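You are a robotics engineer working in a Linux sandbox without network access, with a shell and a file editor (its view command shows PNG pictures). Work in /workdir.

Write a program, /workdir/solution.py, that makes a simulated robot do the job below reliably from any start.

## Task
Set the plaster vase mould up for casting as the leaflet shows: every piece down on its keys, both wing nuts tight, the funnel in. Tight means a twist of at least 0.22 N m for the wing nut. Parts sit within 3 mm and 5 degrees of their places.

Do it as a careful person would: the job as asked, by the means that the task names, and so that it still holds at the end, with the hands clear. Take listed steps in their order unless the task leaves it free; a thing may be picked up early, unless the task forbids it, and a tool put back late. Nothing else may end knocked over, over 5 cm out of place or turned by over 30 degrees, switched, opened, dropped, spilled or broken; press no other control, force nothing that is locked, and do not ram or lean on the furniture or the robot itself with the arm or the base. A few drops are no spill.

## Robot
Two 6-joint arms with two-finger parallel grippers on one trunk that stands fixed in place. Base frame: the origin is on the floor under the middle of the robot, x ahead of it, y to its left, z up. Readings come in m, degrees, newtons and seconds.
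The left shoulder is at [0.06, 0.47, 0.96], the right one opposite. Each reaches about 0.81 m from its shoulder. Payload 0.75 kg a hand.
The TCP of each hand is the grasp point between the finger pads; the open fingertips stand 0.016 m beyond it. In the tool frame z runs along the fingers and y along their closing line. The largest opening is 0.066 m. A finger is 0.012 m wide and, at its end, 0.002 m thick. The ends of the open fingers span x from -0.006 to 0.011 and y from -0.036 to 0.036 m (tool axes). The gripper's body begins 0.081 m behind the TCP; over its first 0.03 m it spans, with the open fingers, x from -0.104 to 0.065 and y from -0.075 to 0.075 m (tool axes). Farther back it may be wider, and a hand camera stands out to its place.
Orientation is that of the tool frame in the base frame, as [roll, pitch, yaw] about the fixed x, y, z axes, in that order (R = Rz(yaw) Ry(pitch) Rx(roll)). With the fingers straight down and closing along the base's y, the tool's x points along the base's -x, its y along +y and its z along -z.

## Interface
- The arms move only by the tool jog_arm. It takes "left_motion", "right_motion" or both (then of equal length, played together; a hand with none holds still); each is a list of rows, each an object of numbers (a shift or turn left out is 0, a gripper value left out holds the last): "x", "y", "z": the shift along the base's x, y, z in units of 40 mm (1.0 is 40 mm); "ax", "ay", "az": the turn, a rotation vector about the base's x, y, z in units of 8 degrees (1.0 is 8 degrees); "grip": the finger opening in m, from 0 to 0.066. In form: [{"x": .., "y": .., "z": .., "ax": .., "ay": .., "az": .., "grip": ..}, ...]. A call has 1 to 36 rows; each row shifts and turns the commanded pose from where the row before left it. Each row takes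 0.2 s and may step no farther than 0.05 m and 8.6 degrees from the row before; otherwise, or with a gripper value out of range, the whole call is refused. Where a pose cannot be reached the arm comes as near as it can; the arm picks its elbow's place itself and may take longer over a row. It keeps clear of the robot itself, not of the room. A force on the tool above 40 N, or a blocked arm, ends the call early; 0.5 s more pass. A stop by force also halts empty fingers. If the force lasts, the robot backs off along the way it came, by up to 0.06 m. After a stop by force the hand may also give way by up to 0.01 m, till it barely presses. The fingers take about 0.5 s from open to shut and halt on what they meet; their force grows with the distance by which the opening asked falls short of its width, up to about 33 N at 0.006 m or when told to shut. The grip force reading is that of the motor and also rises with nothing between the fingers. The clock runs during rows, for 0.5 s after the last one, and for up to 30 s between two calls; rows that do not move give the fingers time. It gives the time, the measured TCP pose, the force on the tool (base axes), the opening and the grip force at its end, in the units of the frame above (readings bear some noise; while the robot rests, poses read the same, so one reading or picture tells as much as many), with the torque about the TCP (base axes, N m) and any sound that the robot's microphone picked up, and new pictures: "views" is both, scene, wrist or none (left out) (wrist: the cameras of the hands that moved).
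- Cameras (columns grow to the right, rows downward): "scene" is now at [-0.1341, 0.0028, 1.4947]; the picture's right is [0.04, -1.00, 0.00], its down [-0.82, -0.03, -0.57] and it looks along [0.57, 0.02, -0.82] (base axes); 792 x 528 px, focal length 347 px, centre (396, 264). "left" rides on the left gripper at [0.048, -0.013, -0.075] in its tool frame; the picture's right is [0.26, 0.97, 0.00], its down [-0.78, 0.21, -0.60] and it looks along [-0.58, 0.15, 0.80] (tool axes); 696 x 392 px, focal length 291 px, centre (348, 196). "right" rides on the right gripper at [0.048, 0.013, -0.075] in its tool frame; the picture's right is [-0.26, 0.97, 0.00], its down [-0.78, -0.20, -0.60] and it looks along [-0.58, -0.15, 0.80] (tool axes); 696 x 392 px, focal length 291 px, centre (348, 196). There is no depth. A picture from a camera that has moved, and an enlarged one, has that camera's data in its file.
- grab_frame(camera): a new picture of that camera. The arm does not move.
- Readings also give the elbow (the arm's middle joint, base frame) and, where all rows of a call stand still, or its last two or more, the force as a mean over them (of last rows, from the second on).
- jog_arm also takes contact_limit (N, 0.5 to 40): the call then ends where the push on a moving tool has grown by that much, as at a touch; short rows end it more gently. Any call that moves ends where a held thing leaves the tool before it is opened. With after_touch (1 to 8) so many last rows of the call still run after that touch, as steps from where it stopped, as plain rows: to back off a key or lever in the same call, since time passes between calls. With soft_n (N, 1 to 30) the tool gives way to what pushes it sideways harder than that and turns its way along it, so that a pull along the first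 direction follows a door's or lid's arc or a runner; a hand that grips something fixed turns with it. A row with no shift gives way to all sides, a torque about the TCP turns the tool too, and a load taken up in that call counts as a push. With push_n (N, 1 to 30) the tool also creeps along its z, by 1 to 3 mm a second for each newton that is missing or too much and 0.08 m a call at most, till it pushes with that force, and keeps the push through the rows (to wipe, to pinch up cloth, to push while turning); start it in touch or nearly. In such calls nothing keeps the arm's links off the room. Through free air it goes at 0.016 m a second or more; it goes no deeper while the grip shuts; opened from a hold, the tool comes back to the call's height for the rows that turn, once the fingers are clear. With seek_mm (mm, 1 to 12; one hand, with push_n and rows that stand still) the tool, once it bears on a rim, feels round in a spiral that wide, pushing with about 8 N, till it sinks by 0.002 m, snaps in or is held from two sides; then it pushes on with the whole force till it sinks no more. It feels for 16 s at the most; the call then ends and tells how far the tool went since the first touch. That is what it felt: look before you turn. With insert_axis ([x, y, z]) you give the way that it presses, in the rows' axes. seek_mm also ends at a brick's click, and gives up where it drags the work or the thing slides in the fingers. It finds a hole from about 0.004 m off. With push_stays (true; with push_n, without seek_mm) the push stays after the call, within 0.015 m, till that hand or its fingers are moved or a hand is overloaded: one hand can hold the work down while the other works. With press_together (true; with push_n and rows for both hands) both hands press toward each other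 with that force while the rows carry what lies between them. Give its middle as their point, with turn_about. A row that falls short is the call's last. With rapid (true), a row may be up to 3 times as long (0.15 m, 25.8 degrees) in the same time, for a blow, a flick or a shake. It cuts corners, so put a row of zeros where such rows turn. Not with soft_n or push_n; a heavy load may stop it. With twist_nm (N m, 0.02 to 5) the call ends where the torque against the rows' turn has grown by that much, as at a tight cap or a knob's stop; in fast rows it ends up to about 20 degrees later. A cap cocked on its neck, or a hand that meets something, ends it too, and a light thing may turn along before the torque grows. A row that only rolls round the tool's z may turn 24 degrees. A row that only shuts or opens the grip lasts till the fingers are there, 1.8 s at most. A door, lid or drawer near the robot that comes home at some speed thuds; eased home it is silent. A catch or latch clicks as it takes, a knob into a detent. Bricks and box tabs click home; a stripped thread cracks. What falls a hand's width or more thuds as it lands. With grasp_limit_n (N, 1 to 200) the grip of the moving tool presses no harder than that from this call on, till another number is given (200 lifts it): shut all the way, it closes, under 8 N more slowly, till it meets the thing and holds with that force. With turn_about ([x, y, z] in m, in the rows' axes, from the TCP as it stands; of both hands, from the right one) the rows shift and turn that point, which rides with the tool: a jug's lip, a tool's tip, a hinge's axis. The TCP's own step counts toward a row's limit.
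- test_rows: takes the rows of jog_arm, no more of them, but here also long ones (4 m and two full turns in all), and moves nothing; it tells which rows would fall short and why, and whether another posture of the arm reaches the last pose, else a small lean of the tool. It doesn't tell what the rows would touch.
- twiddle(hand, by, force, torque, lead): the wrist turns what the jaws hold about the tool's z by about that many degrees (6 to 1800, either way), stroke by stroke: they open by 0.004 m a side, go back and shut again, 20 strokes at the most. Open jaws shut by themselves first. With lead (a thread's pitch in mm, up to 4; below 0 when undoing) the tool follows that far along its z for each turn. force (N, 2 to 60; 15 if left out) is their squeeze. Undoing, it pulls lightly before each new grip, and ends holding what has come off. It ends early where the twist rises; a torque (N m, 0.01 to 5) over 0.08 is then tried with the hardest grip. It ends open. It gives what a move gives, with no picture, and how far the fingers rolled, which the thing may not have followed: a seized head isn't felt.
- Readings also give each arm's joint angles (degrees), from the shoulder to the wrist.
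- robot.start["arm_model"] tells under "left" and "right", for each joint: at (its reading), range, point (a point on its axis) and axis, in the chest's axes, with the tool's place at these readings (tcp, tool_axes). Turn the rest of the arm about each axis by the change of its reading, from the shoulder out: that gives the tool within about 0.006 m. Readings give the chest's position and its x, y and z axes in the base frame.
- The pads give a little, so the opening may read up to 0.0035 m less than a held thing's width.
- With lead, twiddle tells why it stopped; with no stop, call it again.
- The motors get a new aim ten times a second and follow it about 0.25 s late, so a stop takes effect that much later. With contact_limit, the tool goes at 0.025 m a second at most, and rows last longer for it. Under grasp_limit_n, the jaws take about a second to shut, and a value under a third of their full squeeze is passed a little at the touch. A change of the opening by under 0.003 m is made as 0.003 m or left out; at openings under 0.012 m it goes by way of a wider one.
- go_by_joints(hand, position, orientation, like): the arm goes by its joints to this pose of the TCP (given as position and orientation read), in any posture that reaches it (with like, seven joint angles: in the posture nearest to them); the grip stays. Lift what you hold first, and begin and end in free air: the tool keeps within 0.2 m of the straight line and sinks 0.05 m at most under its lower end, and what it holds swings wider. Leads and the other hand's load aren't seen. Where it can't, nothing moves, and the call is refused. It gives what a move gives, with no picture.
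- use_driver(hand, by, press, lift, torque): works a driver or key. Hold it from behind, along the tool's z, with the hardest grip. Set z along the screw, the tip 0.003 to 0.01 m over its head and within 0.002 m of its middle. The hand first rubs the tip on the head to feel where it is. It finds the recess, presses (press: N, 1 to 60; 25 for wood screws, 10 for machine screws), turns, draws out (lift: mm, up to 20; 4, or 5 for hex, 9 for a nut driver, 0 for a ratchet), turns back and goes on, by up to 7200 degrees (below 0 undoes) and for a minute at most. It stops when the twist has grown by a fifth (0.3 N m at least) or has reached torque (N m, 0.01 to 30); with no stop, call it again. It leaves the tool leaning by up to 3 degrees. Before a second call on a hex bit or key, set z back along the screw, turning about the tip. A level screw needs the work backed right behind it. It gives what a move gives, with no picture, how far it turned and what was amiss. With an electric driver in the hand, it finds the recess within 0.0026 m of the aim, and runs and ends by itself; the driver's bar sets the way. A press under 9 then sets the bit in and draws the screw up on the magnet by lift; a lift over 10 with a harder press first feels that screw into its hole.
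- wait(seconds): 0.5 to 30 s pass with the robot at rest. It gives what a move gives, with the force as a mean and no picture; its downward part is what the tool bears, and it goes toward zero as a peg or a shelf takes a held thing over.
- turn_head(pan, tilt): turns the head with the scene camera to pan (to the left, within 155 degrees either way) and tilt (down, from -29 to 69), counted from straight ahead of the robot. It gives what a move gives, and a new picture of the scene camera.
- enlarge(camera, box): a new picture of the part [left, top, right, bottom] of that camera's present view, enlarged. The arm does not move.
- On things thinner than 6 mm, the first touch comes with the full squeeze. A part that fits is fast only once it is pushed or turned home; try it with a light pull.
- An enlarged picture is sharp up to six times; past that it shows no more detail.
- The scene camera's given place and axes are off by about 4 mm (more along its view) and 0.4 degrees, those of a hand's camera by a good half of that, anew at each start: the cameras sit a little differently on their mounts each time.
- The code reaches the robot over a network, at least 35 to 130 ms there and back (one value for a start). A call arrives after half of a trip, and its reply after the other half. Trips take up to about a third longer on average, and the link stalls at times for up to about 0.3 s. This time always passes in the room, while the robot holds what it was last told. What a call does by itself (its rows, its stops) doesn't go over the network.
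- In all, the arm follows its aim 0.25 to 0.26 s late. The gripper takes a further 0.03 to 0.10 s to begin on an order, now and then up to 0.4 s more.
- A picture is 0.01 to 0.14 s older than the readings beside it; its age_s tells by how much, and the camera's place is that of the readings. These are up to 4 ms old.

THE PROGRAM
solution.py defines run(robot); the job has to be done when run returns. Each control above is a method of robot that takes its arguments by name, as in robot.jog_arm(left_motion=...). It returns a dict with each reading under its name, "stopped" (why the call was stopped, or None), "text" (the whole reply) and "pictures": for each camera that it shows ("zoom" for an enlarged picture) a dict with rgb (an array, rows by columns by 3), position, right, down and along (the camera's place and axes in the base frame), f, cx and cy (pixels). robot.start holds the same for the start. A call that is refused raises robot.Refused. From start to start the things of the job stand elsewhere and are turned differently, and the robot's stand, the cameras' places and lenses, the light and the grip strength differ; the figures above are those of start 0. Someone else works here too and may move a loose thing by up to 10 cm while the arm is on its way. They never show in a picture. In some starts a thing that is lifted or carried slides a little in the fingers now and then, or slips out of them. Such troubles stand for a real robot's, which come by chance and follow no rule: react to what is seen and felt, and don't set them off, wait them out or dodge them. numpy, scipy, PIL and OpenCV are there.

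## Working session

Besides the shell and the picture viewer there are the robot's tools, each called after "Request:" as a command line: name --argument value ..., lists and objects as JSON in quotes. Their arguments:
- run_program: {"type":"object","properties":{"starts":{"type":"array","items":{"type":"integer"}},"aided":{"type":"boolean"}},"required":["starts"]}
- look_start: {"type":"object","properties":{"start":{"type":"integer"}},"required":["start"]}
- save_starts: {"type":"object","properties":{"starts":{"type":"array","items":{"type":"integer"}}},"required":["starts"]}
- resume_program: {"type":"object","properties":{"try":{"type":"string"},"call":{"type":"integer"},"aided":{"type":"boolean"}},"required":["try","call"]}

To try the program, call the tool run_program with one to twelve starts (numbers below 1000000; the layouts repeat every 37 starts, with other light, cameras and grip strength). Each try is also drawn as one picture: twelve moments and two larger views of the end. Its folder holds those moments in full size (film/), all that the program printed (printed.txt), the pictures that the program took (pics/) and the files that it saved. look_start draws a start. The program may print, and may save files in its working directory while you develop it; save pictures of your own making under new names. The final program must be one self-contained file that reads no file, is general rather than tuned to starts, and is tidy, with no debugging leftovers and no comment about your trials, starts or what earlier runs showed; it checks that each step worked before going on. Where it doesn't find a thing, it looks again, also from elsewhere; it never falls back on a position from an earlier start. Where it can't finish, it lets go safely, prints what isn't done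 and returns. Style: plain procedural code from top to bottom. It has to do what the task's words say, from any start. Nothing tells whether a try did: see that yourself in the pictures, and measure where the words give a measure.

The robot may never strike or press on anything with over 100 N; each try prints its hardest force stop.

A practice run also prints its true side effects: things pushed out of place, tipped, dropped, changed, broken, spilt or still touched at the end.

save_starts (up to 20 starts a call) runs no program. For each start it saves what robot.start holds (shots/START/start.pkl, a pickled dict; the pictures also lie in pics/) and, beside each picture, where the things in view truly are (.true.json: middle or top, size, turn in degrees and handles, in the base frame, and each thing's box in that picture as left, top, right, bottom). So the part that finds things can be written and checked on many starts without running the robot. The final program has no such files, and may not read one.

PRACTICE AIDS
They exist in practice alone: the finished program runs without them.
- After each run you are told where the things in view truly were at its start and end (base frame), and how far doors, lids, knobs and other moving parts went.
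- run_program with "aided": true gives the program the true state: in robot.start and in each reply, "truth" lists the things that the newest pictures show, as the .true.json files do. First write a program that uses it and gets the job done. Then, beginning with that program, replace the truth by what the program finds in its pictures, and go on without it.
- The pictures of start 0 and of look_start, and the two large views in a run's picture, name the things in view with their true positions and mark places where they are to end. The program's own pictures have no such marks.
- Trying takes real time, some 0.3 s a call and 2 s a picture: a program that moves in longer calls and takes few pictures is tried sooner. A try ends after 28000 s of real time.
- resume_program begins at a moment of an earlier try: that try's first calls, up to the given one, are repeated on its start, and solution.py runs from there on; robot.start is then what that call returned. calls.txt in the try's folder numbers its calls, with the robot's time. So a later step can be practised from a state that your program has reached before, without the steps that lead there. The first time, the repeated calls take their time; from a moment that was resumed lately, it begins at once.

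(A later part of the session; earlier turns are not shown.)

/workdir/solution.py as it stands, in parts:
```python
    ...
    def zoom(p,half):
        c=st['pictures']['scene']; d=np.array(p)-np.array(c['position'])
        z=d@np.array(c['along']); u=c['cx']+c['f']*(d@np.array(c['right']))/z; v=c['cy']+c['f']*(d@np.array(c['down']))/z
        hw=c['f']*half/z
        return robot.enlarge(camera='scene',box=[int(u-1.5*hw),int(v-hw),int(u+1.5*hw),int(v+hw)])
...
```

Request:
run_program --starts '[0]'

```text
start 0: the program ran to its end; ended at 16 s after 12 calls; force stops 0; side effects: none; picture: runs/003_start0/film.png
truly, at the start (base frame, m): mould clamp base middle [0.53, 0.08, 0.834], turned -90.0 degrees; white mould foot middle [0.39, 0.28, 0.772], turned -90.0 degrees; blue mould half middle [0.49, 0.26, 0.781], turned -90.0 degrees; blue mould half middle [0.59, 0.36, 0.781], turned 0.0 degrees; pink mould half middle [0.59, 0.26, 0.781], turned 90.0 degrees; pink mould half middle [0.49, 0.36, 0.781], turned 0.0 degrees; yellow mould top middle [0.377, -0.235, 0.768], turned -159.0 degrees; wooden clamp bar middle [0.336, 0.045, 0.766], turned -101.0 degrees; green slip funnel middle [0.578, -0.129, 0.786], turned -4.0 degrees; wing nut middle [0.598, -0.072, 0.77], turned 29.0 degrees; wing nut middle [0.337, -0.111, 0.77], turned -37.0 degrees; mould ware board middle [0.49, 0.08, 0.763], turned -90.0 degrees; mould leaflet middle [0.759, 0.063, 0.883], turned -90.0 degrees
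truly, at the end (base frame, m): mould clamp base middle [0.53, 0.08, 0.834], turned -90.0 degrees; white mould foot middle [0.39, 0.28, 0.772], turned -90.0 degrees; blue mould half middle [0.49, 0.26, 0.781], turned -90.0 degrees; blue mould half middle [0.59, 0.36, 0.781], turned 0.0 degrees; pink mould half middle [0.59, 0.26, 0.781], turned 90.0 degrees; pink mould half middle [0.49, 0.36, 0.781], turned 0.0 degrees; yellow mould top middle [0.377, -0.235, 0.768], turned -159.0 degrees; wooden clamp bar middle [0.336, 0.045, 0.766], turned -101.0 degrees; green slip funnel middle [0.578, -0.129, 0.786], turned -4.0 degrees; wing nut middle [0.598, -0.072, 0.77], turned 29.0 degrees; wing nut middle [0.337, -0.111, 0.77], turned -37.0 degrees; mould ware board middle [0.49, 0.08, 0.763], turned -90.0 degrees; mould leaflet middle [0.759, 0.063, 0.883], turned -90.0 degrees
right [0.3, -0.35, 1.05] [0.3013, -0.3493, 1.0531] [179.9, -0.5, -180.0] [26.4, -16.6, 0.0, 108.8, 0.3, 88.2, 26.3] None [3.7, 1.5, 2.6]
left [0.4, 0.1, 1.0] [0.399, 0.1013, 0.9988] [180.0, 0.0, -179.9] [47.4, 29.8, 0.0, 58.6, 0.0, 91.6, 47.4] None [-4.3, 4.7, -2.2]
left [0.4, 0.1, 1.0] [0.3988, 0.0996, 0.9997] [-178.4, 0.0, 90.3] [47.1, 31.2, 0.0, 56.2, 1.2, 93.7, -42.6] None [-3.5, 3.9, -1.1]
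right [0.4, -0.17, 1.05] [0.3969, -0.173, 1.0483] [177.7, 49.5, -91.0] [23.0, 4.3, 0.0, 100.5, 51.8, 64.5, -86.1] None [-3.4, -0.6, -1.6]
left [0.4, 0.1, 1.0] [0.4018, 0.0995, 0.9914] [179.6, -0.5, 179.9] [47.3, 31.2, 0.0, 57.8, 0.1, 91.6, 47.1] None [5.2, -6.5, 0.9]
left [0.4, 0.1, 1.0] [0.4003, 0.1014, 0.999] [-180.0, 1.6, -90.0] [47.7, 31.1, 0.0, 56.5, -1.0, 93.6, 137.6] None [-3.0, 3.5, -1.1]
```

```bash
cd /workdir; ls runs runs/003_start0/pics; python3 - <<'E'
from PIL import Image
import glob, numpy as np
fs=sorted(glob.glob('runs/003_start0/pics/*zoom.png'))
ims=[np.array(Image.open(f).convert('RGB').resize((792,528))) for f in fs]
W=np.vstack([np.hstack(ims[:2]),np.hstack(ims[2:4])])
W=(255*(W/255.)**0.6).astype('uint8')
Image.fromarray(W).save('/tmp/a.png')
fs=sorted(glob.glob('runs/003_start0/pics/*right.png'))[1:]
print(fs)
ims=[np.array(Image.open(f).convert('RGB')) for f in fs]
W=np.vstack(ims);W=(255*(W/255.)**0.6).astype('uint8')
Image.fromarray(W).save('/tmp/b.png')
E
```

```text
runs:
001_start0
003_start0

runs/003_start0/pics:
000_left.json
000_left.png
000_right.json
000_right.png
000_scene.json
000_scene.png
003_zoom.json
003_zoom.png
006_zoom.json
006_zoom.png
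007_right.json
007_right.png
007_scene.json
007_scene.png
009_right.json
009_right.png
012_right.json
012_right.png
013_zoom.json
013_zoom.png
014_zoom.json
014_zoom.png
['runs/003_start0/pics/007_right.png', 'runs/003_start0/pics/009_right.png', 'runs/003_start0/pics/012_right.png']
```

View /tmp/a.png

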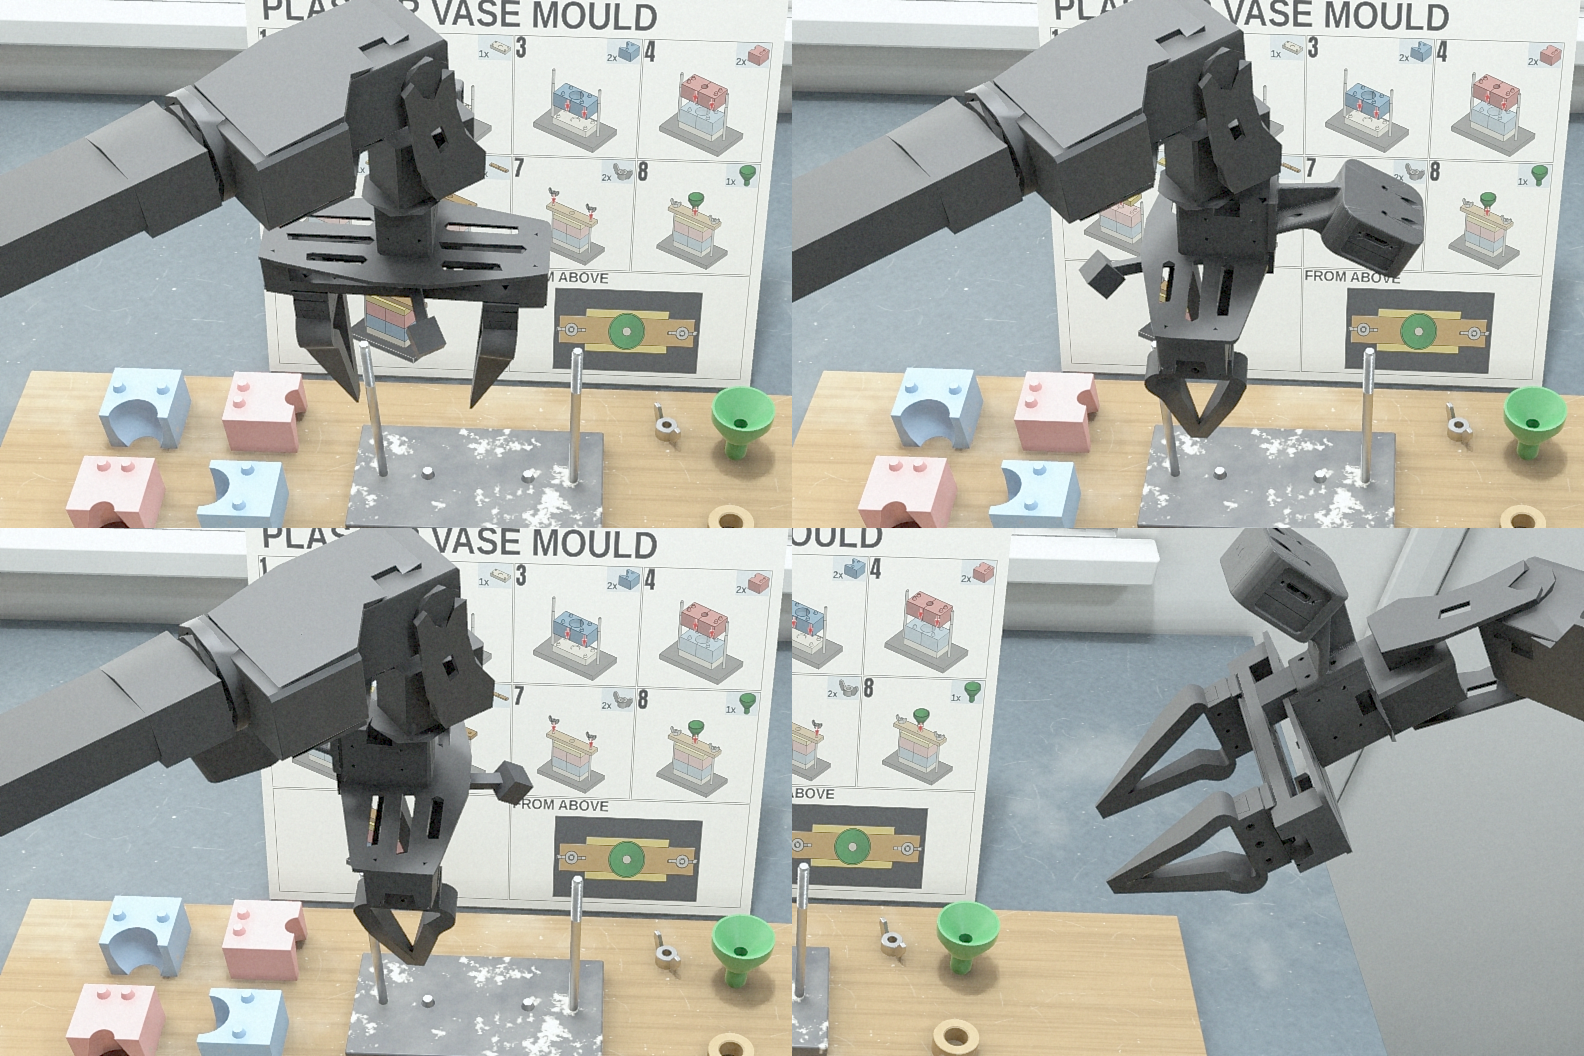

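View /tmp/b.png

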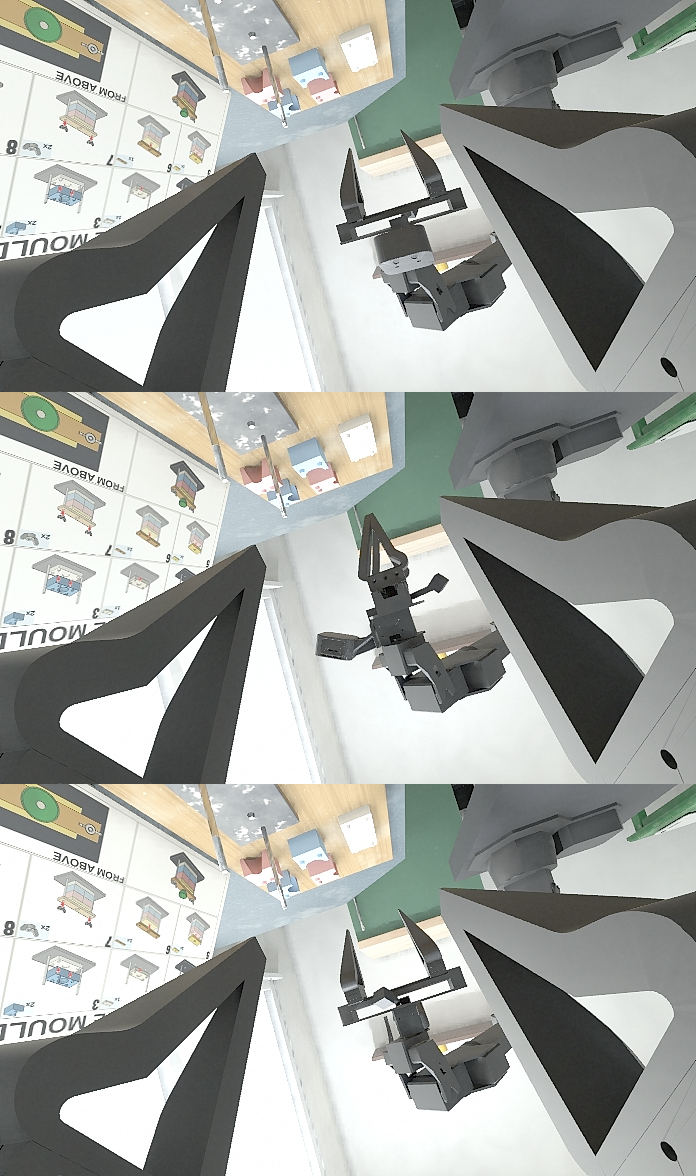

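```bash
cd /workdir; mkdir -p dev; cat > dev/basic.py <<'E'
import numpy as np, pickle
from scipy.spatial.transform import Rotation as Ro
def R_of(o): return Ro.from_euler('xyz',o,degrees=True).as_matrix()
def Rv(v): return Ro.from_rotvec(v,degrees=True).as_matrix()
def down(yaw,tilt=0): return Rv([0,0,yaw])@np.diag([-1.,1,-1])@Rv([0,tilt,0])
LOG=[]
class B:
    def __init__(s,robot):
        s.robot=robot; st=robot.start; s.last=st
        s.cmd={h:[np.array(st[h+'_position']),R_of(st[h+'_orientation'])] for h in('left','right')}
    def go(s,h,p,R=None,views='none',grip=None,step=0.03,**kw):
        p0,R0=s.cmd[h]
        if R is None: R=R0
        d=np.array(p)-p0; w=Ro.from_matrix(R@R0.T).as_rotvec(degrees=True)
        n=int(min(36,max(2,np.ceil(np.linalg.norm(d)/step),np.ceil(np.linalg.norm(w)/8))))
        row=dict(zip(['x','y','z','ax','ay','az'],map(float,list(d/n/0.04)+list(w/n/8))))
        if grip is not None: row['grip']=grip
        r=s.robot.jog_arm(**{h+'_motion':[row]*n},views=views,**kw)
        s.cmd[h]=[np.array(p),R]; s.last=r
        print(h,np.round(p,4),r[h+'_position'],r[h+'_orientation'],r[h+'_joint angles'],r['stopped'],r[h+'_ft_force'],r[h+'_width'],r[h+'_grasp_force'])
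        LOG.append(('go',h,np.array(p),R,{k:v for k,v in r.items() if k!='pictures'}))
        return r
    def pic(s,cam,box=None):
        r=s.robot.grab_frame(camera=cam) if box is None else s.robot.enlarge(camera=cam,box=box)
        p=list(r['pictures'].values())[0]
        LOG.append(('pic',cam,p,{k:v for k,v in s.last.items() if k!='pictures'}))
        return p
    def zoom(s,p,half):
        c=s.robot.start['pictures']['scene']; d=np.array(p)-np.array(c['position'])
        z=d@np.array(c['along']); u=c['cx']+c['f']*(d@np.array(c['right']))/z; v=c['cy']+c['f']*(d@np.array(c['down']))/z
        hw=c['f']*half/z
        return s.pic('scene',[int(u-1.5*hw),int(v-hw),int(u+1.5*hw),int(v+hw)])
    def save(s): pickle.dump(LOG,open('log.pkl','wb'))
E
cat dev/basic.py > solution.py; cat >> solution.py <<'E'
def run(robot):
    b=B(robot)
    import os; print(os.getcwd(), os.path.exists('/workdir/dev/basic.py'))
    b.go('right',[0.35,-0.22,0.88],down(0)); b.pic('right')
    b.go('right',[0.35,-0.11,0.84],down(-20)); b.pic('right'); b.pic('right',[232,20,464,150])
    b.go('right',[0.35,-0.11,0.82],down(50)); b.pic('right'); b.pic('right',[232,20,464,150])
    b.go('right',[0.40,-0.11,0.90],down(40))
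    b.go('right',[0.54,-0.15,0.87],down(35,-25)); b.pic('right'); b.pic('right',[232,20,464,150])
    b.go('right',[0.35,-0.3,0.95],down(0))
    b.go('left',[0.39,0.28,0.85],down(0)); b.pic('left')
    b.go('left',[0.39,0.28,0.85],down(-90)); b.pic('left')
    b.go('left',[0.49,0.26,0.86],down(-90)); b.pic('left')
    b.go('left',[0.49,0.36,0.86],down(0)); b.pic('left')
    b.go('left',[0.35,0.06,0.86],down(-90)); b.pic('left')
    b.go('left',[0.42,0.1,0.88],down(0)); b.pic('left')
    b.go('left',[0.42,0.15,0.95],down(0)); b.pic('left')
    b.go('left',[0.53,0.155,0.94],down(0)); b.pic('left')
    b.go('left',[0.53,0.155,0.86],down(0),step=0.01); b.pic('left')
    b.go('left',[0.53,0.155,0.86],grip=0.0); b.pic('left'); b.zoom([0.53,0.1,0.84],0.12)
    for i in range(1,6):
        r=b.go('left',[0.53-0.012*i,0.155+0.012*i,0.86],step=0.005)
        print([t for t in r.get('truth',[]) if 'base' in t['name']])
    b.zoom([0.5,0.13,0.84],0.12)
    b.go('left',[0.47,0.215,0.86],grip=0.066)
    b.go('left',[0.47,0.215,0.98])
    b.save()
E
```

```text
(no output)
```

Request:
run_program --starts '[0]' --aided true

```text
start 0: the program ran to its end; ended at 44 s after 42 calls; force stops 0; side effects: none; picture: runs/004_start0/film.png
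truly, at the start (base frame, m): mould clamp base middle [0.53, 0.08, 0.834], turned -90.0 degrees; white mould foot middle [0.39, 0.28, 0.772], turned -90.0 degrees; blue mould half middle [0.49, 0.26, 0.781], turned -90.0 degrees; blue mould half middle [0.59, 0.36, 0.781], turned 0.0 degrees; pink mould half middle [0.59, 0.26, 0.781], turned 90.0 degrees; pink mould half middle [0.49, 0.36, 0.781], turned 0.0 degrees; yellow mould top middle [0.377, -0.235, 0.768], turned -159.0 degrees; wooden clamp bar middle [0.336, 0.045, 0.766], turned -101.0 degrees; green slip funnel middle [0.578, -0.129, 0.786], turned -4.0 degrees; wing nut middle [0.598, -0.072, 0.77], turned 29.0 degrees; wing nut middle [0.337, -0.111, 0.77], turned -37.0 degrees; mould ware board middle [0.49, 0.08, 0.763], turned -90.0 degrees; mould leaflet middle [0.759, 0.063, 0.883], turned -90.0 degrees
truly, at the end (base frame, m): mould clamp base middle [0.491, 0.128, 0.834], turned -75.0 degrees; white mould foot middle [0.389, 0.281, 0.772], turned -90.0 degrees; blue mould half middle [0.487, 0.264, 0.781], turned -86.0 degrees; blue mould half middle [0.589, 0.361, 0.781], turned 0.0 degrees; pink mould half middle [0.589, 0.261, 0.781], turned 90.0 degrees; pink mould half middle [0.489, 0.361, 0.781], turned 0.0 degrees; yellow mould top middle [0.376, -0.234, 0.768], turned -159.0 degrees; wooden clamp bar middle [0.335, 0.045, 0.766], turned -101.0 degrees; green slip funnel middle [0.577, -0.128, 0.786], turned -3.0 degrees; wing nut middle [0.597, -0.071, 0.77], turned 29.0 degrees; wing nut middle [0.336, -0.111, 0.77], turned -37.0 degrees; mould ware board middle [0.489, 0.081, 0.763], turned -90.0 degrees; mould leaflet middle [0.759, 0.063, 0.883], turned -90.0 degrees
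.3, 4.6, -0.6] 0.066 0.0
left [0.42 0.1  0.88] [0.4161, 0.1012, 0.8797] [-179.9, 0.1, 179.6] [46.0, 36.2, 0.0, 70.8, 0.0, 73.0, 45.5] None [-2.7, 3.1, -0.8] 0.066 0.2
left [0.42 0.15 0.95] [0.4204, 0.1467, 0.9409] [179.6, -0.4, 180.0] [41.9, 27.6, 0.0, 73.5, 0.0, 79.5, 41.8] None [5.0, -4.6, -0.3] 0.066 0.1
left [0.53  0.155 0.94 ] [0.5279, 0.1554, 0.9379] [179.9, -0.2, -179.9] [33.9, 49.1, 0.0, 35.9, 0.0, 95.2, 34.0] None [-7.4, 4.6, -1.3] 0.066 0.0
left [0.53  0.155 0.86 ] [0.5283, 0.1549, 0.8632] [-179.8, 0.2, -180.0] [33.9, 49.7, 0.0, 49.0, 0.1, 81.1, 33.8] None [1.7, -0.8, 1.2] 0.066 0.1
left [0.53  0.155 0.86 ] [0.5292, 0.1569, 0.8623] [-179.9, 0.0, -179.8] [33.7, 49.8, 0.0, 49.0, 0.2, 81.2, 33.8] None [-2.3, 2.2, 4.7] 0.0074 33.4
left [0.518 0.167 0.86 ] [0.5198, 0.1614, 0.8615] [-179.0, 0.9, -179.9] [33.7, 45.7, 0.0, 56.9, 0.4, 76.1, 33.7] None [11.4, -8.4, 5.1] 0.0074 33.4
[{'name': 'mould clamp base', 'centre': [0.525, 0.084, 0.834], 'size': [0.2, 0.11, 0.148], 'yaw': -88.0, 'tilt': 0, 'foot_top_z': [0.76, 0.908]}]
left [0.506 0.179 0.86 ] [0.5054, 0.1698, 0.8609] [-178.9, 0.7, 179.7] [33.8, 42.0, 0.0, 64.1, 0.6, 72.9, 33.3] None [12.2, -8.7, 3.6] 0.0074 32.8
[{'name': 'mould clamp base', 'centre': [0.517, 0.093, 0.834], 'size': [0.2, 0.11, 0.148], 'yaw': -84.0, 'tilt': 0, 'foot_top_z': [0.76, 0.908]}]
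left [0.494 0.191 0.86 ] [0.491, 0.1794, 0.86] [-178.9, 0.5, 179.5] [33.7, 38.4, 0.0, 70.7, 0.7, 69.9, 32.9] None [9.9, -10.0, 1.5] 0.0077 33.4
[{'name': 'mould clamp base', 'centre': [0.508, 0.103, 0.834], 'size': [0.2, 0.11, 0.148], 'yaw': -80.0, 'tilt': 0, 'foot_top_z': [0.76, 0.908]}]
left [0.482 0.203 0.86 ] [0.4789, 0.1902, 0.8593] [-179.0, 0.5, 179.3] [33.5, 35.3, 0.0, 76.5, 0.7, 67.3, 32.4] None [8.7, -10.4, 1.1] 0.0074 33.4
[{'name': 'mould clamp base', 'centre': [0.5, 0.115, 0.834], 'size': [0.2, 0.11, 0.148], 'yaw': -77.0, 'tilt': 0, 'foot_top_z': [0.76, 0.908]}]
left [0.47  0.215 0.86 ] [0.4659, 0.2023, 0.8591] [-179.1, 0.3, 179.3] [33.1, 32.2, 0.0, 82.1, 0.7, 65.0, 32.0] None [9.1, -9.2, 0.9] 0.0074 32.8
[{'name': 'mould clamp base', 'centre': [0.491, 0.128, 0.834], 'size': [0.2, 0.11, 0.148], 'yaw': -75.0, 'tilt': 0, 'foot_top_z': [0.76, 0.908]}]
left [0.47  0.215 0.86 ] [0.4673, 0.2157, 0.8547] [-179.9, -0.5, 179.9] [31.8, 32.2, 0.0, 83.0, 0.3, 65.2, 31.6] None [0.7, -0.2, -1.2] 0.0657 0.0
left [0.47  0.215 0.98 ] [0.4685, 0.2153, 0.9672] [179.5, -1.3, 179.9] [31.8, 26.7, 0.0, 69.8, 0.3, 84.8, 31.6] None [-0.1, 0.0, -1.5] 0.0657 0.0
```

```bash
cd /workdir; head -18 runs/004_start0/printed.txt; ls runs/004_start0; cat > dev/sheet.py <<'E'
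import numpy as np, cv2
from PIL import Image
def sheet(ims,fn,cols=2,size=(696,392),labels=None):
    out=[]
    for k,i in enumerate(ims):
        s=min(size[0]/i.shape[1],size[1]/i.shape[0]); j=cv2.resize(i,None,fx=s,fy=s,interpolation=cv2.INTER_AREA if s<1 else cv2.INTER_CUBIC)
        o=np.zeros((size[1],size[0],3),'uint8'); o[:j.shape[0],:j.shape[1]]=j[:size[1],:size[0]]
        cv2.putText(o,str(labels[k] if labels else k),(4,18),0,0.6,(255,0,255),2); out.append(o)
    while len(out)%cols: out.append(np.zeros_like(out[0]))
    Image.fromarray(np.vstack([np.hstack(out[i:i+cols]) for i in range(0,len(out),cols)])).save(fn)
E
python3 - <<'E'
import sys,pickle; sys.path.insert(0,'dev')
from sheet import *
L=pickle.load(open('runs/004_start0/log.pkl','rb'))
P=[l[2] for l in L if l[0]=='pic']
print(len(P),[(p['rgb'].shape,p['f']) for p in P])
sheet([p['rgb'] for p in P[:8]],'/tmp/a.png')
sheet([p['rgb'] for p in P[8:16]],'/tmp/b.png',labels=range(8,16))
E
```

```text
/workdir/runs/004_start0 True
right [ 0.35 -0.22  0.88] [0.3495, -0.2198, 0.8873] [179.6, 0.3, 179.9] [40.8, 12.5, 0.0, 108.2, 0.1, 58.9, 40.8] None [1.3, 0.7, 2.4] 0.066 0.1
right [ 0.35 -0.11  0.84] [0.3457, -0.1149, 0.8414] [-179.9, 0.1, 160.4] [51.2, 29.0, 0.0, 91.5, 0.0, 59.6, 70.8] None [-2.2, -2.3, -0.1] 0.066 0.0
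right [ 0.35 -0.11  0.82] [0.3477, -0.1124, 0.8232] [179.0, -0.2, -129.8] [50.8, 31.4, 0.0, 91.3, 1.2, 57.5, -0.1] None [-1.3, -2.1, 0.5] 0.066 0.1
right [ 0.4  -0.11  0.9 ] [0.396, -0.1133, 0.8952] [179.3, -1.1, -139.6] [46.4, 31.5, 0.0, 75.9, 0.8, 73.7, 5.7] None [-1.9, -2.7, -0.7] 0.066 0.0
right [ 0.54 -0.15  0.87] [0.539, -0.153, 0.8727] [179.0, 24.6, -144.9] [32.8, 34.0, 0.0, 79.7, 2.9, 41.8, -4.2] None [0.0, 1.1, 1.5] 0.066 0.0
right [ 0.35 -0.3   0.95] [0.3514, -0.2998, 0.9504] [179.7, -0.3, -179.3] [30.0, -0.1, 0.0, 111.6, 0.5, 68.7, 29.1] None [2.8, 2.0, -0.5] 0.066 0.2
left [0.39 0.28 0.85] [0.3903, 0.2793, 0.8576] [-179.6, 0.5, -179.9] [30.0, 15.3, 0.0, 110.7, 0.1, 53.4, 30.0] None [2.2, -0.5, 1.6] 0.066 0.0
left [0.39 0.28 0.85] [0.3861, 0.2814, 0.8527] [-178.3, 0.5, 90.1] [29.4, 16.1, 0.0, 110.6, 1.5, 54.5, -61.5] None [-3.6, 1.9, 0.3] 0.066 0.2
left [0.49 0.26 0.86] [0.4851, 0.2601, 0.8603] [-178.1, 0.7, 90.0] [25.7, 31.2, 0.0, 83.5, 1.5, 66.7, -65.0] None [-5.3, 1.8, -0.4] 0.066 0.1
left [0.49 0.36 0.86] [0.4874, 0.359, 0.854] [-179.6, -1.1, 179.6] [14.3, 26.0, 0.0, 93.9, 0.7, 61.1, 13.5] None [5.4, -1.5, -1.2] 0.066 0.1
left [0.35 0.06 0.86] [0.3475, 0.063, 0.8601] [-178.5, 0.1, 90.2] [54.2, 35.4, 0.0, 76.2, 1.4, 69.3, -36.1] None [-3.3, 4.6, -0.6] 0.066 0.0
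left [0.42 0.1  0.88] [0.4161, 0.1012, 0.8797] [-179.9, 0.1, 179.6] [46.0, 36.2, 0.0, 70.8, 0.0, 73.0, 45.5] None [-2.7, 3.1, -0.8] 0.066 0.2
left [0.42 0.15 0.95] [0.4204, 0.1467, 0.9409] [179.6, -0.4, 180.0] [41.9, 27.6, 0.0, 73.5, 0.0, 79.5, 41.8] None [5.0, -4.6, -0.3] 0.066 0.1
left [0.53  0.155 0.94 ] [0.5279, 0.1554, 0.9379] [179.9, -0.2, -179.9] [33.9, 49.1, 0.0, 35.9, 0.0, 95.2, 34.0] None [-7.4, 4.6, -1.3] 0.066 0.0
left [0.53  0.155 0.86 ] [0.5283, 0.1549, 0.8632] [-179.8, 0.2, -180.0] [33.9, 49.7, 0.0, 49.0, 0.1, 81.1, 33.8] None [1.7, -0.8, 1.2] 0.066 0.1
left [0.53  0.155 0.86 ] [0.5292, 0.1569, 0.8623] [-179.9, 0.0, -179.8] [33.7, 49.8, 0.0, 49.0, 0.2, 81.2, 33.8] None [-2.3, 2.2, 4.7] 0.0074 33.4
left [0.518 0.167 0.86 ] [0.5198, 0.1614, 0.8615] [-179.0, 0.9, -179.9] [33.7, 45.7, 0.0, 56.9, 0.4, 76.1, 33.7] None [11.4, -8.4, 5.1] 0.0074 33.4
calls.txt
film
film.png
log.pkl
pics
printed.txt
solution.py
19 [((392, 696, 3), 290.9), ((392, 696, 3), 290.9), ((392, 696, 3), 872.7), ((392, 696, 3), 290.9), ((392, 696, 3), 872.7), ((392, 696, 3), 290.9), ((392, 696, 3), 872.7), ((392, 696, 3), 290.9), ((392, 696, 3), 290.9), ((392, 696, 3), 290.9), ((392, 696, 3), 290.9), ((392, 696, 3), 290.9), ((392, 696, 3), 290.9), ((392, 696, 3), 290.9), ((392, 696, 3), 290.9), ((392, 696, 3), 290.9), ((392, 696, 3), 290.9), ((528, 792, 3), 2011.2), ((528, 792, 3), 1989.4)]
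```

View /tmp/a.png

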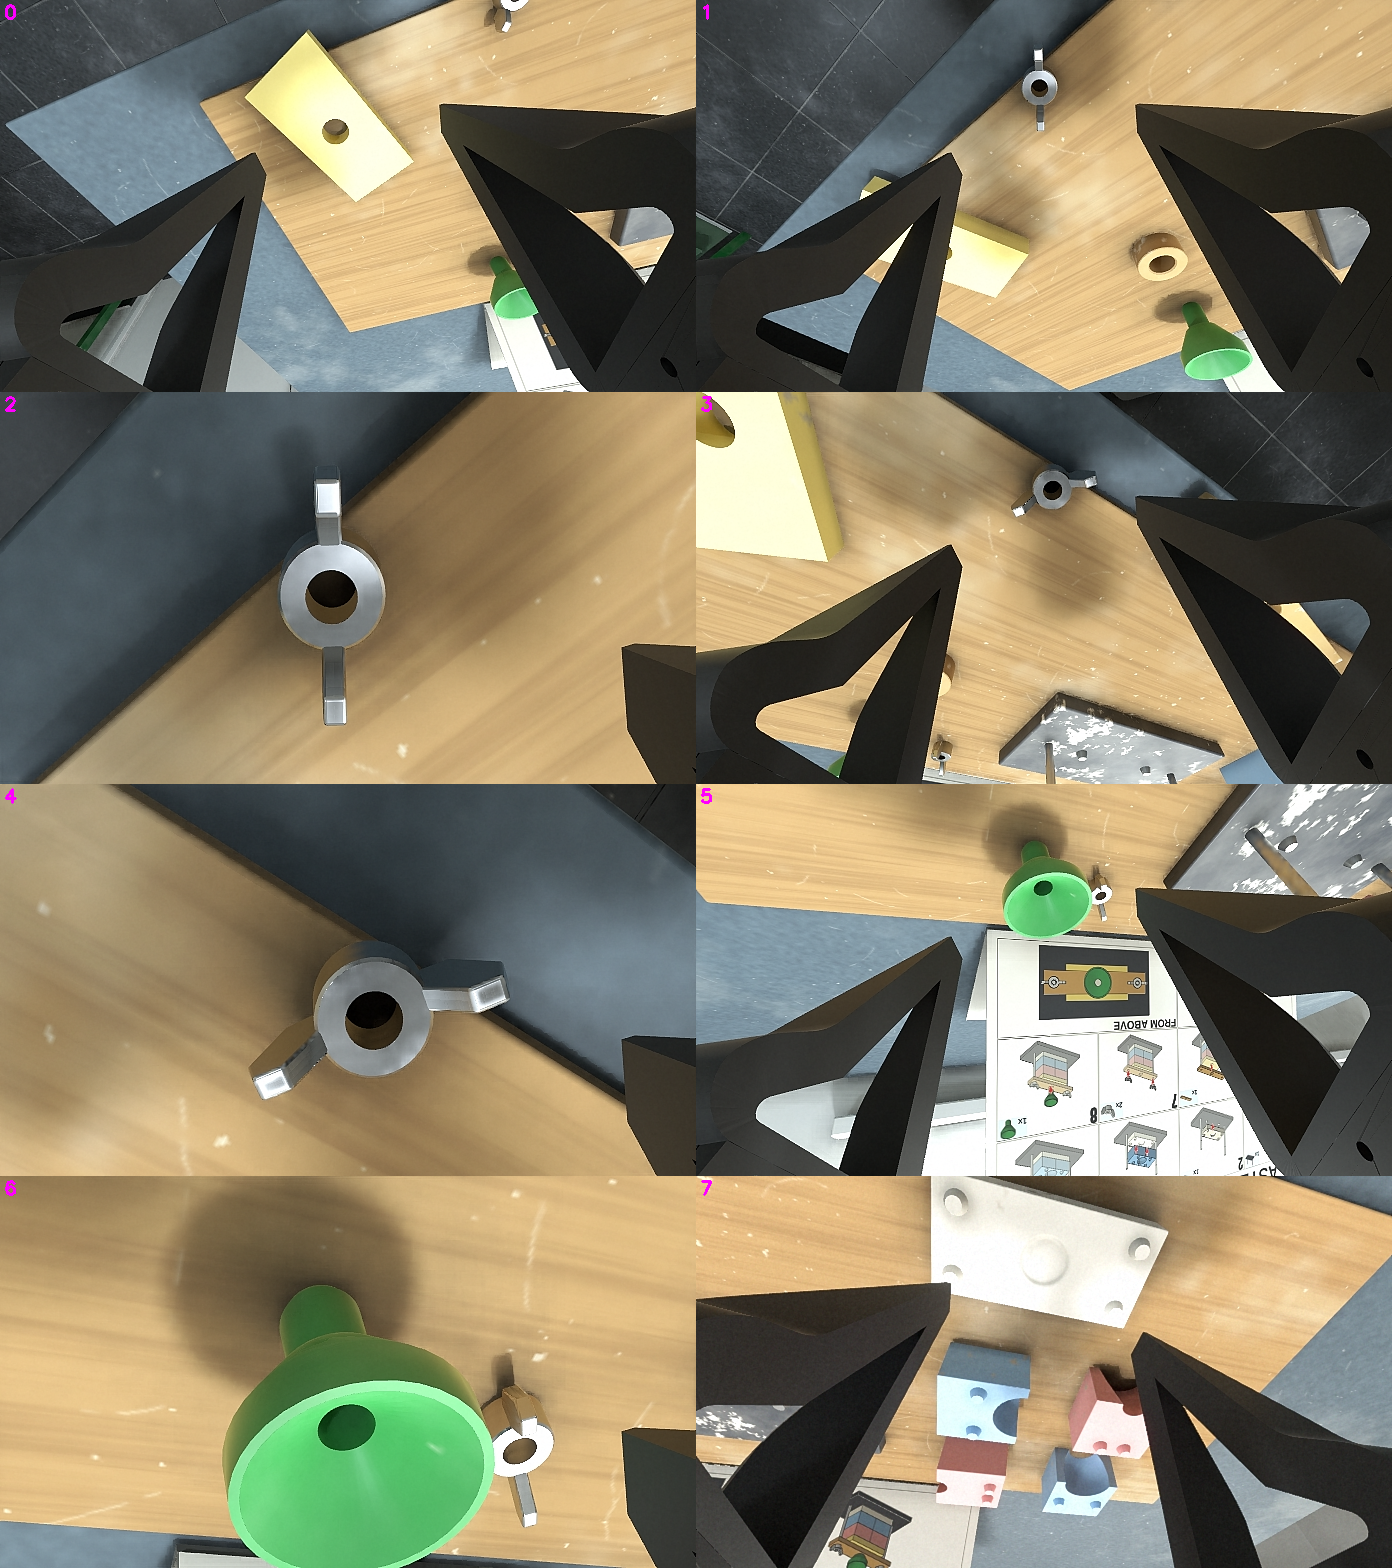

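View /tmp/b.png

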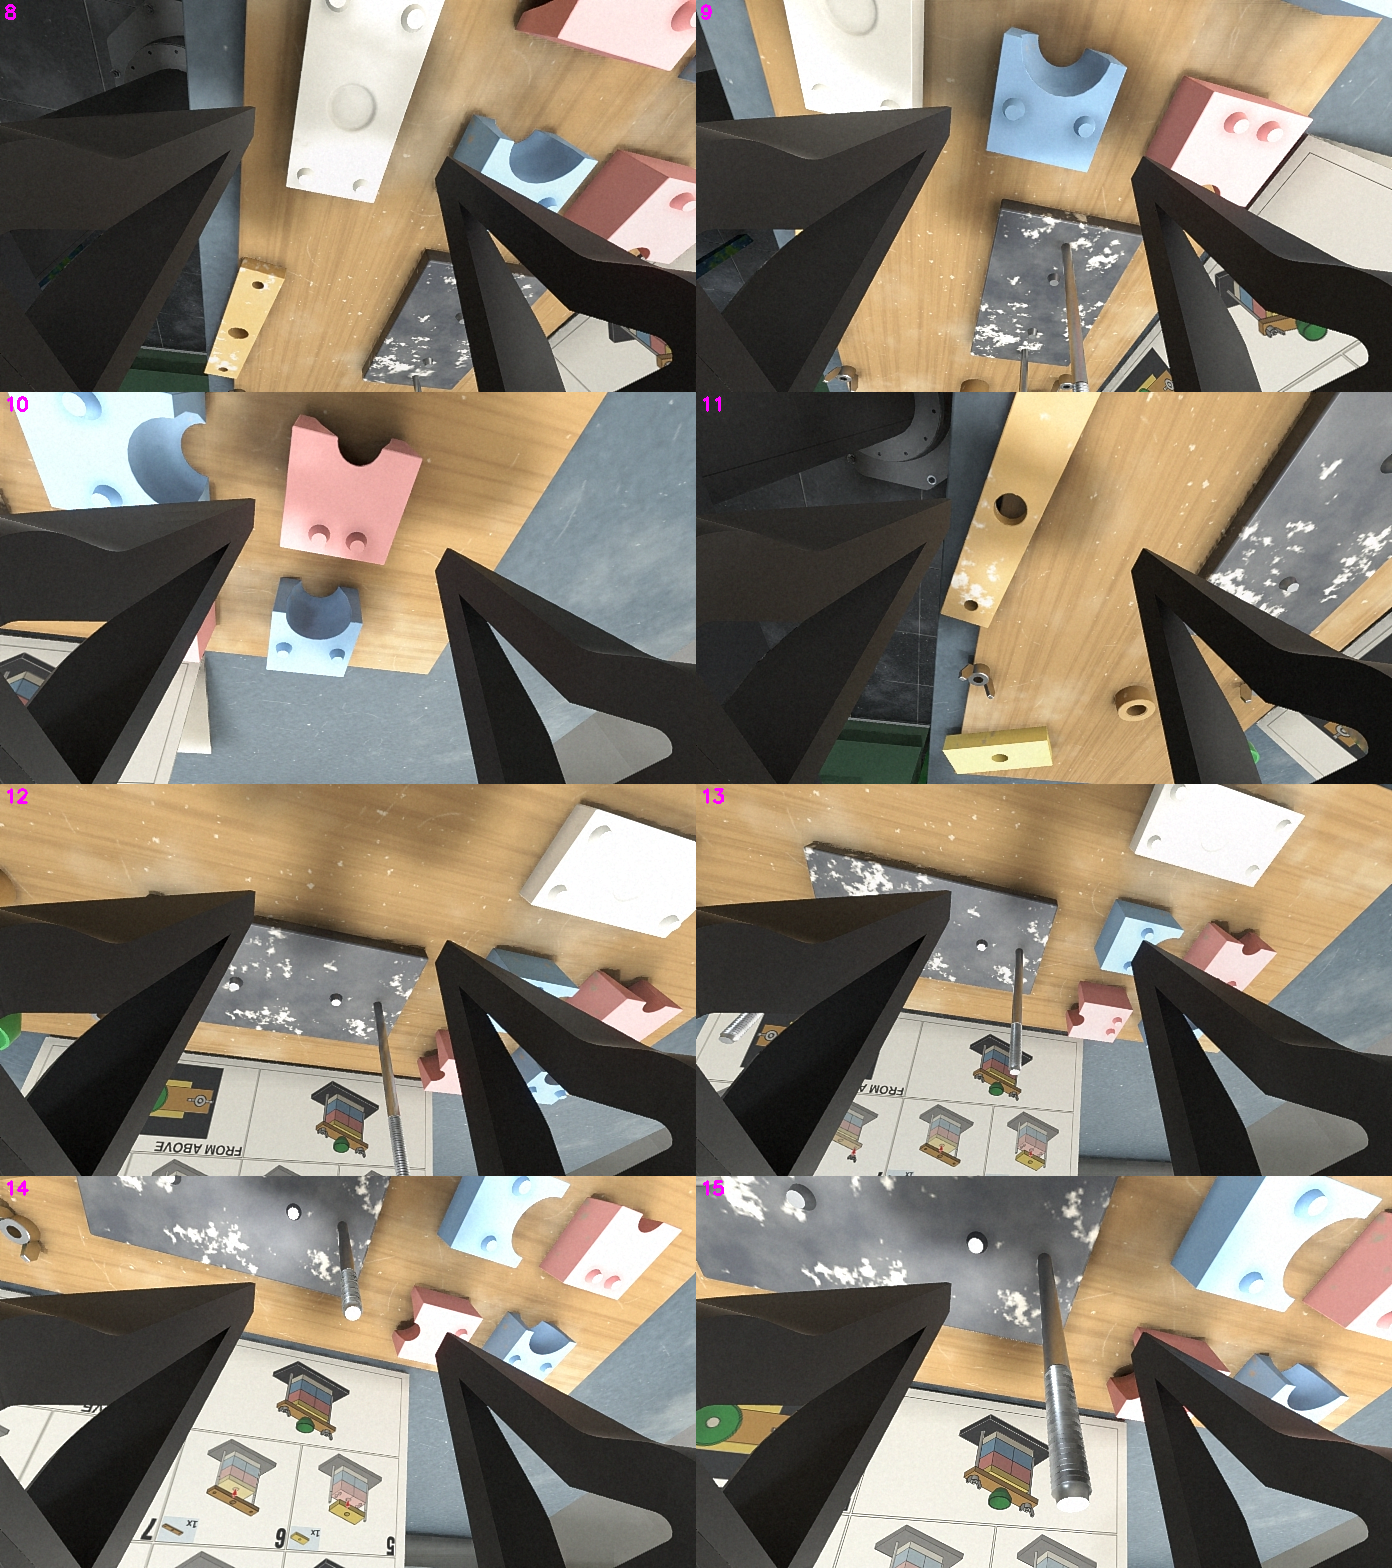

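```bash
cd /workdir
python3 - <<'E'
import json,numpy as np,cv2
from PIL import Image
from scipy.optimize import least_squares
from scipy.spatial.transform import Rotation as Ro
def load(n):
    c=json.load(open(f'runs/001_start0/pics/{n}_zoom.json')); c['rgb']=np.array(Image.open(f'runs/001_start0/pics/{n}_zoom.png').convert('RGB')); return c
def proj(c,P,x):
    R=Ro.from_rotvec(x[3:]).as_matrix()@np.array([c['right'],c['down'],c['along']]).T
    q=(np.array(P)-np.array(c['position'])-x[:3])@R
    return np.stack([c['cx']+c['f']*q[...,0]/q[...,2],c['cy']+c['f']*q[...,1]/q[...,2]],-1)
a,b,c=load('007'),load('008'),load('009')
print({k:v for k,v in a.items() if k!='rgb'})
obs=[(a,[.362,.336,'f'],(227,480)),(a,[.362,.224,'f'],(461,488)),(a,[.418,.336,'f'],(252,390)),(a,[.418,.224,'f'],(475,397)),(a,[.362,.336,.76],(233,500)),(a,[.362,.224,.76],(462,508)),
(a,[.462,.288,'h'],(359,301)),(a,[.462,.232,'h'],(470,304)),(a,[.518,.232,'h'],(486,224)),(a,[.518,.288,'h'],(379,221)),(a,[.462,.232,.76],(479,350)),
(a,[.618,.388,'h'],(234,82)),(a,[.618,.332,'h'],(336,85)),(a,[.562,.332,.76],(329,202)),
(b,[.475,.18,'b'],(55,316)),(b,[.475,-.02,'b'],(437,328)),(b,[.585,.18,'b'],(80,168)),(b,[.585,-.02,'b'],(440,180)),(b,[.475,.18,.76],(56,333)),(b,[.475,-.02,.76],(437,346))]
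def res(x):
    z={'f':x[6],'h':x[7],'b':x[8]}
    return np.r_[np.concatenate([proj(k,[p[0],p[1],z.get(p[2],p[2])],x[:6])-u for k,p,u in obs]),x[:3]/.004,x[3:6]/.007]
r=least_squares(res,np.r_[np.zeros(6),.778,.796,.772]); print(r.x.round(4),np.abs(r.fun).max())
x=r.x
def rect(k,cx,cy,z,w,h,s=5):
    u,v=np.meshgrid((np.arange(w*s)+.5)/s-w/2,(np.arange(h*s)+.5)/s-h/2)
    m=proj(k,np.stack([cx-v/1000,cy-u/1000,0*u+z],-1),x[:6]).astype('float32')-.5
    im=cv2.remap(k['rgb'],m[...,0],m[...,1],cv2.INTER_CUBIC)
    for i in range(-100,101,10):
        cv2.line(im,(int((i+w/2)*s),0),(int((i+w/2)*s),8),(255,0,0)); cv2.line(im,(0,int((i+h/2)*s)),(8,int((i+h/2)*s)),(255,0,0))
        for j in range(-100,101,10): cv2.circle(im,(int((i+w/2)*s),int((j+h/2)*s)),1,(255,0,0),-1)
    return im
A=np.hstack([rect(a,.39,.28,x[6],120,70),rect(a,.49,.26,x[7],70,70),rect(a,.59,.26,x[7],70,70)])
B=np.hstack([rect(b,.53,.08,x[8],210,70),np.zeros((350,250,3),'uint8')])
Image.fromarray(np.vstack([A,B])).save('/tmp/a.png')
E
```

```text
{'position': [-0.1341, 0.0028, 1.4947], 'right': [0.0384, -0.9993, 0.0], 'down': [-0.8177, -0.0314, -0.5748], 'along': [0.5744, 0.022, -0.8183], 'f': 1830.2, 'cx': 876.5, 'cy': 496.3, 'age_s': 0.025}
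[-6.100e-03  6.100e-03  2.000e-04 -7.400e-03 -1.400e-03 -1.000e-03
  7.758e-01  7.947e-01  7.721e-01] 3.447810388734979
```

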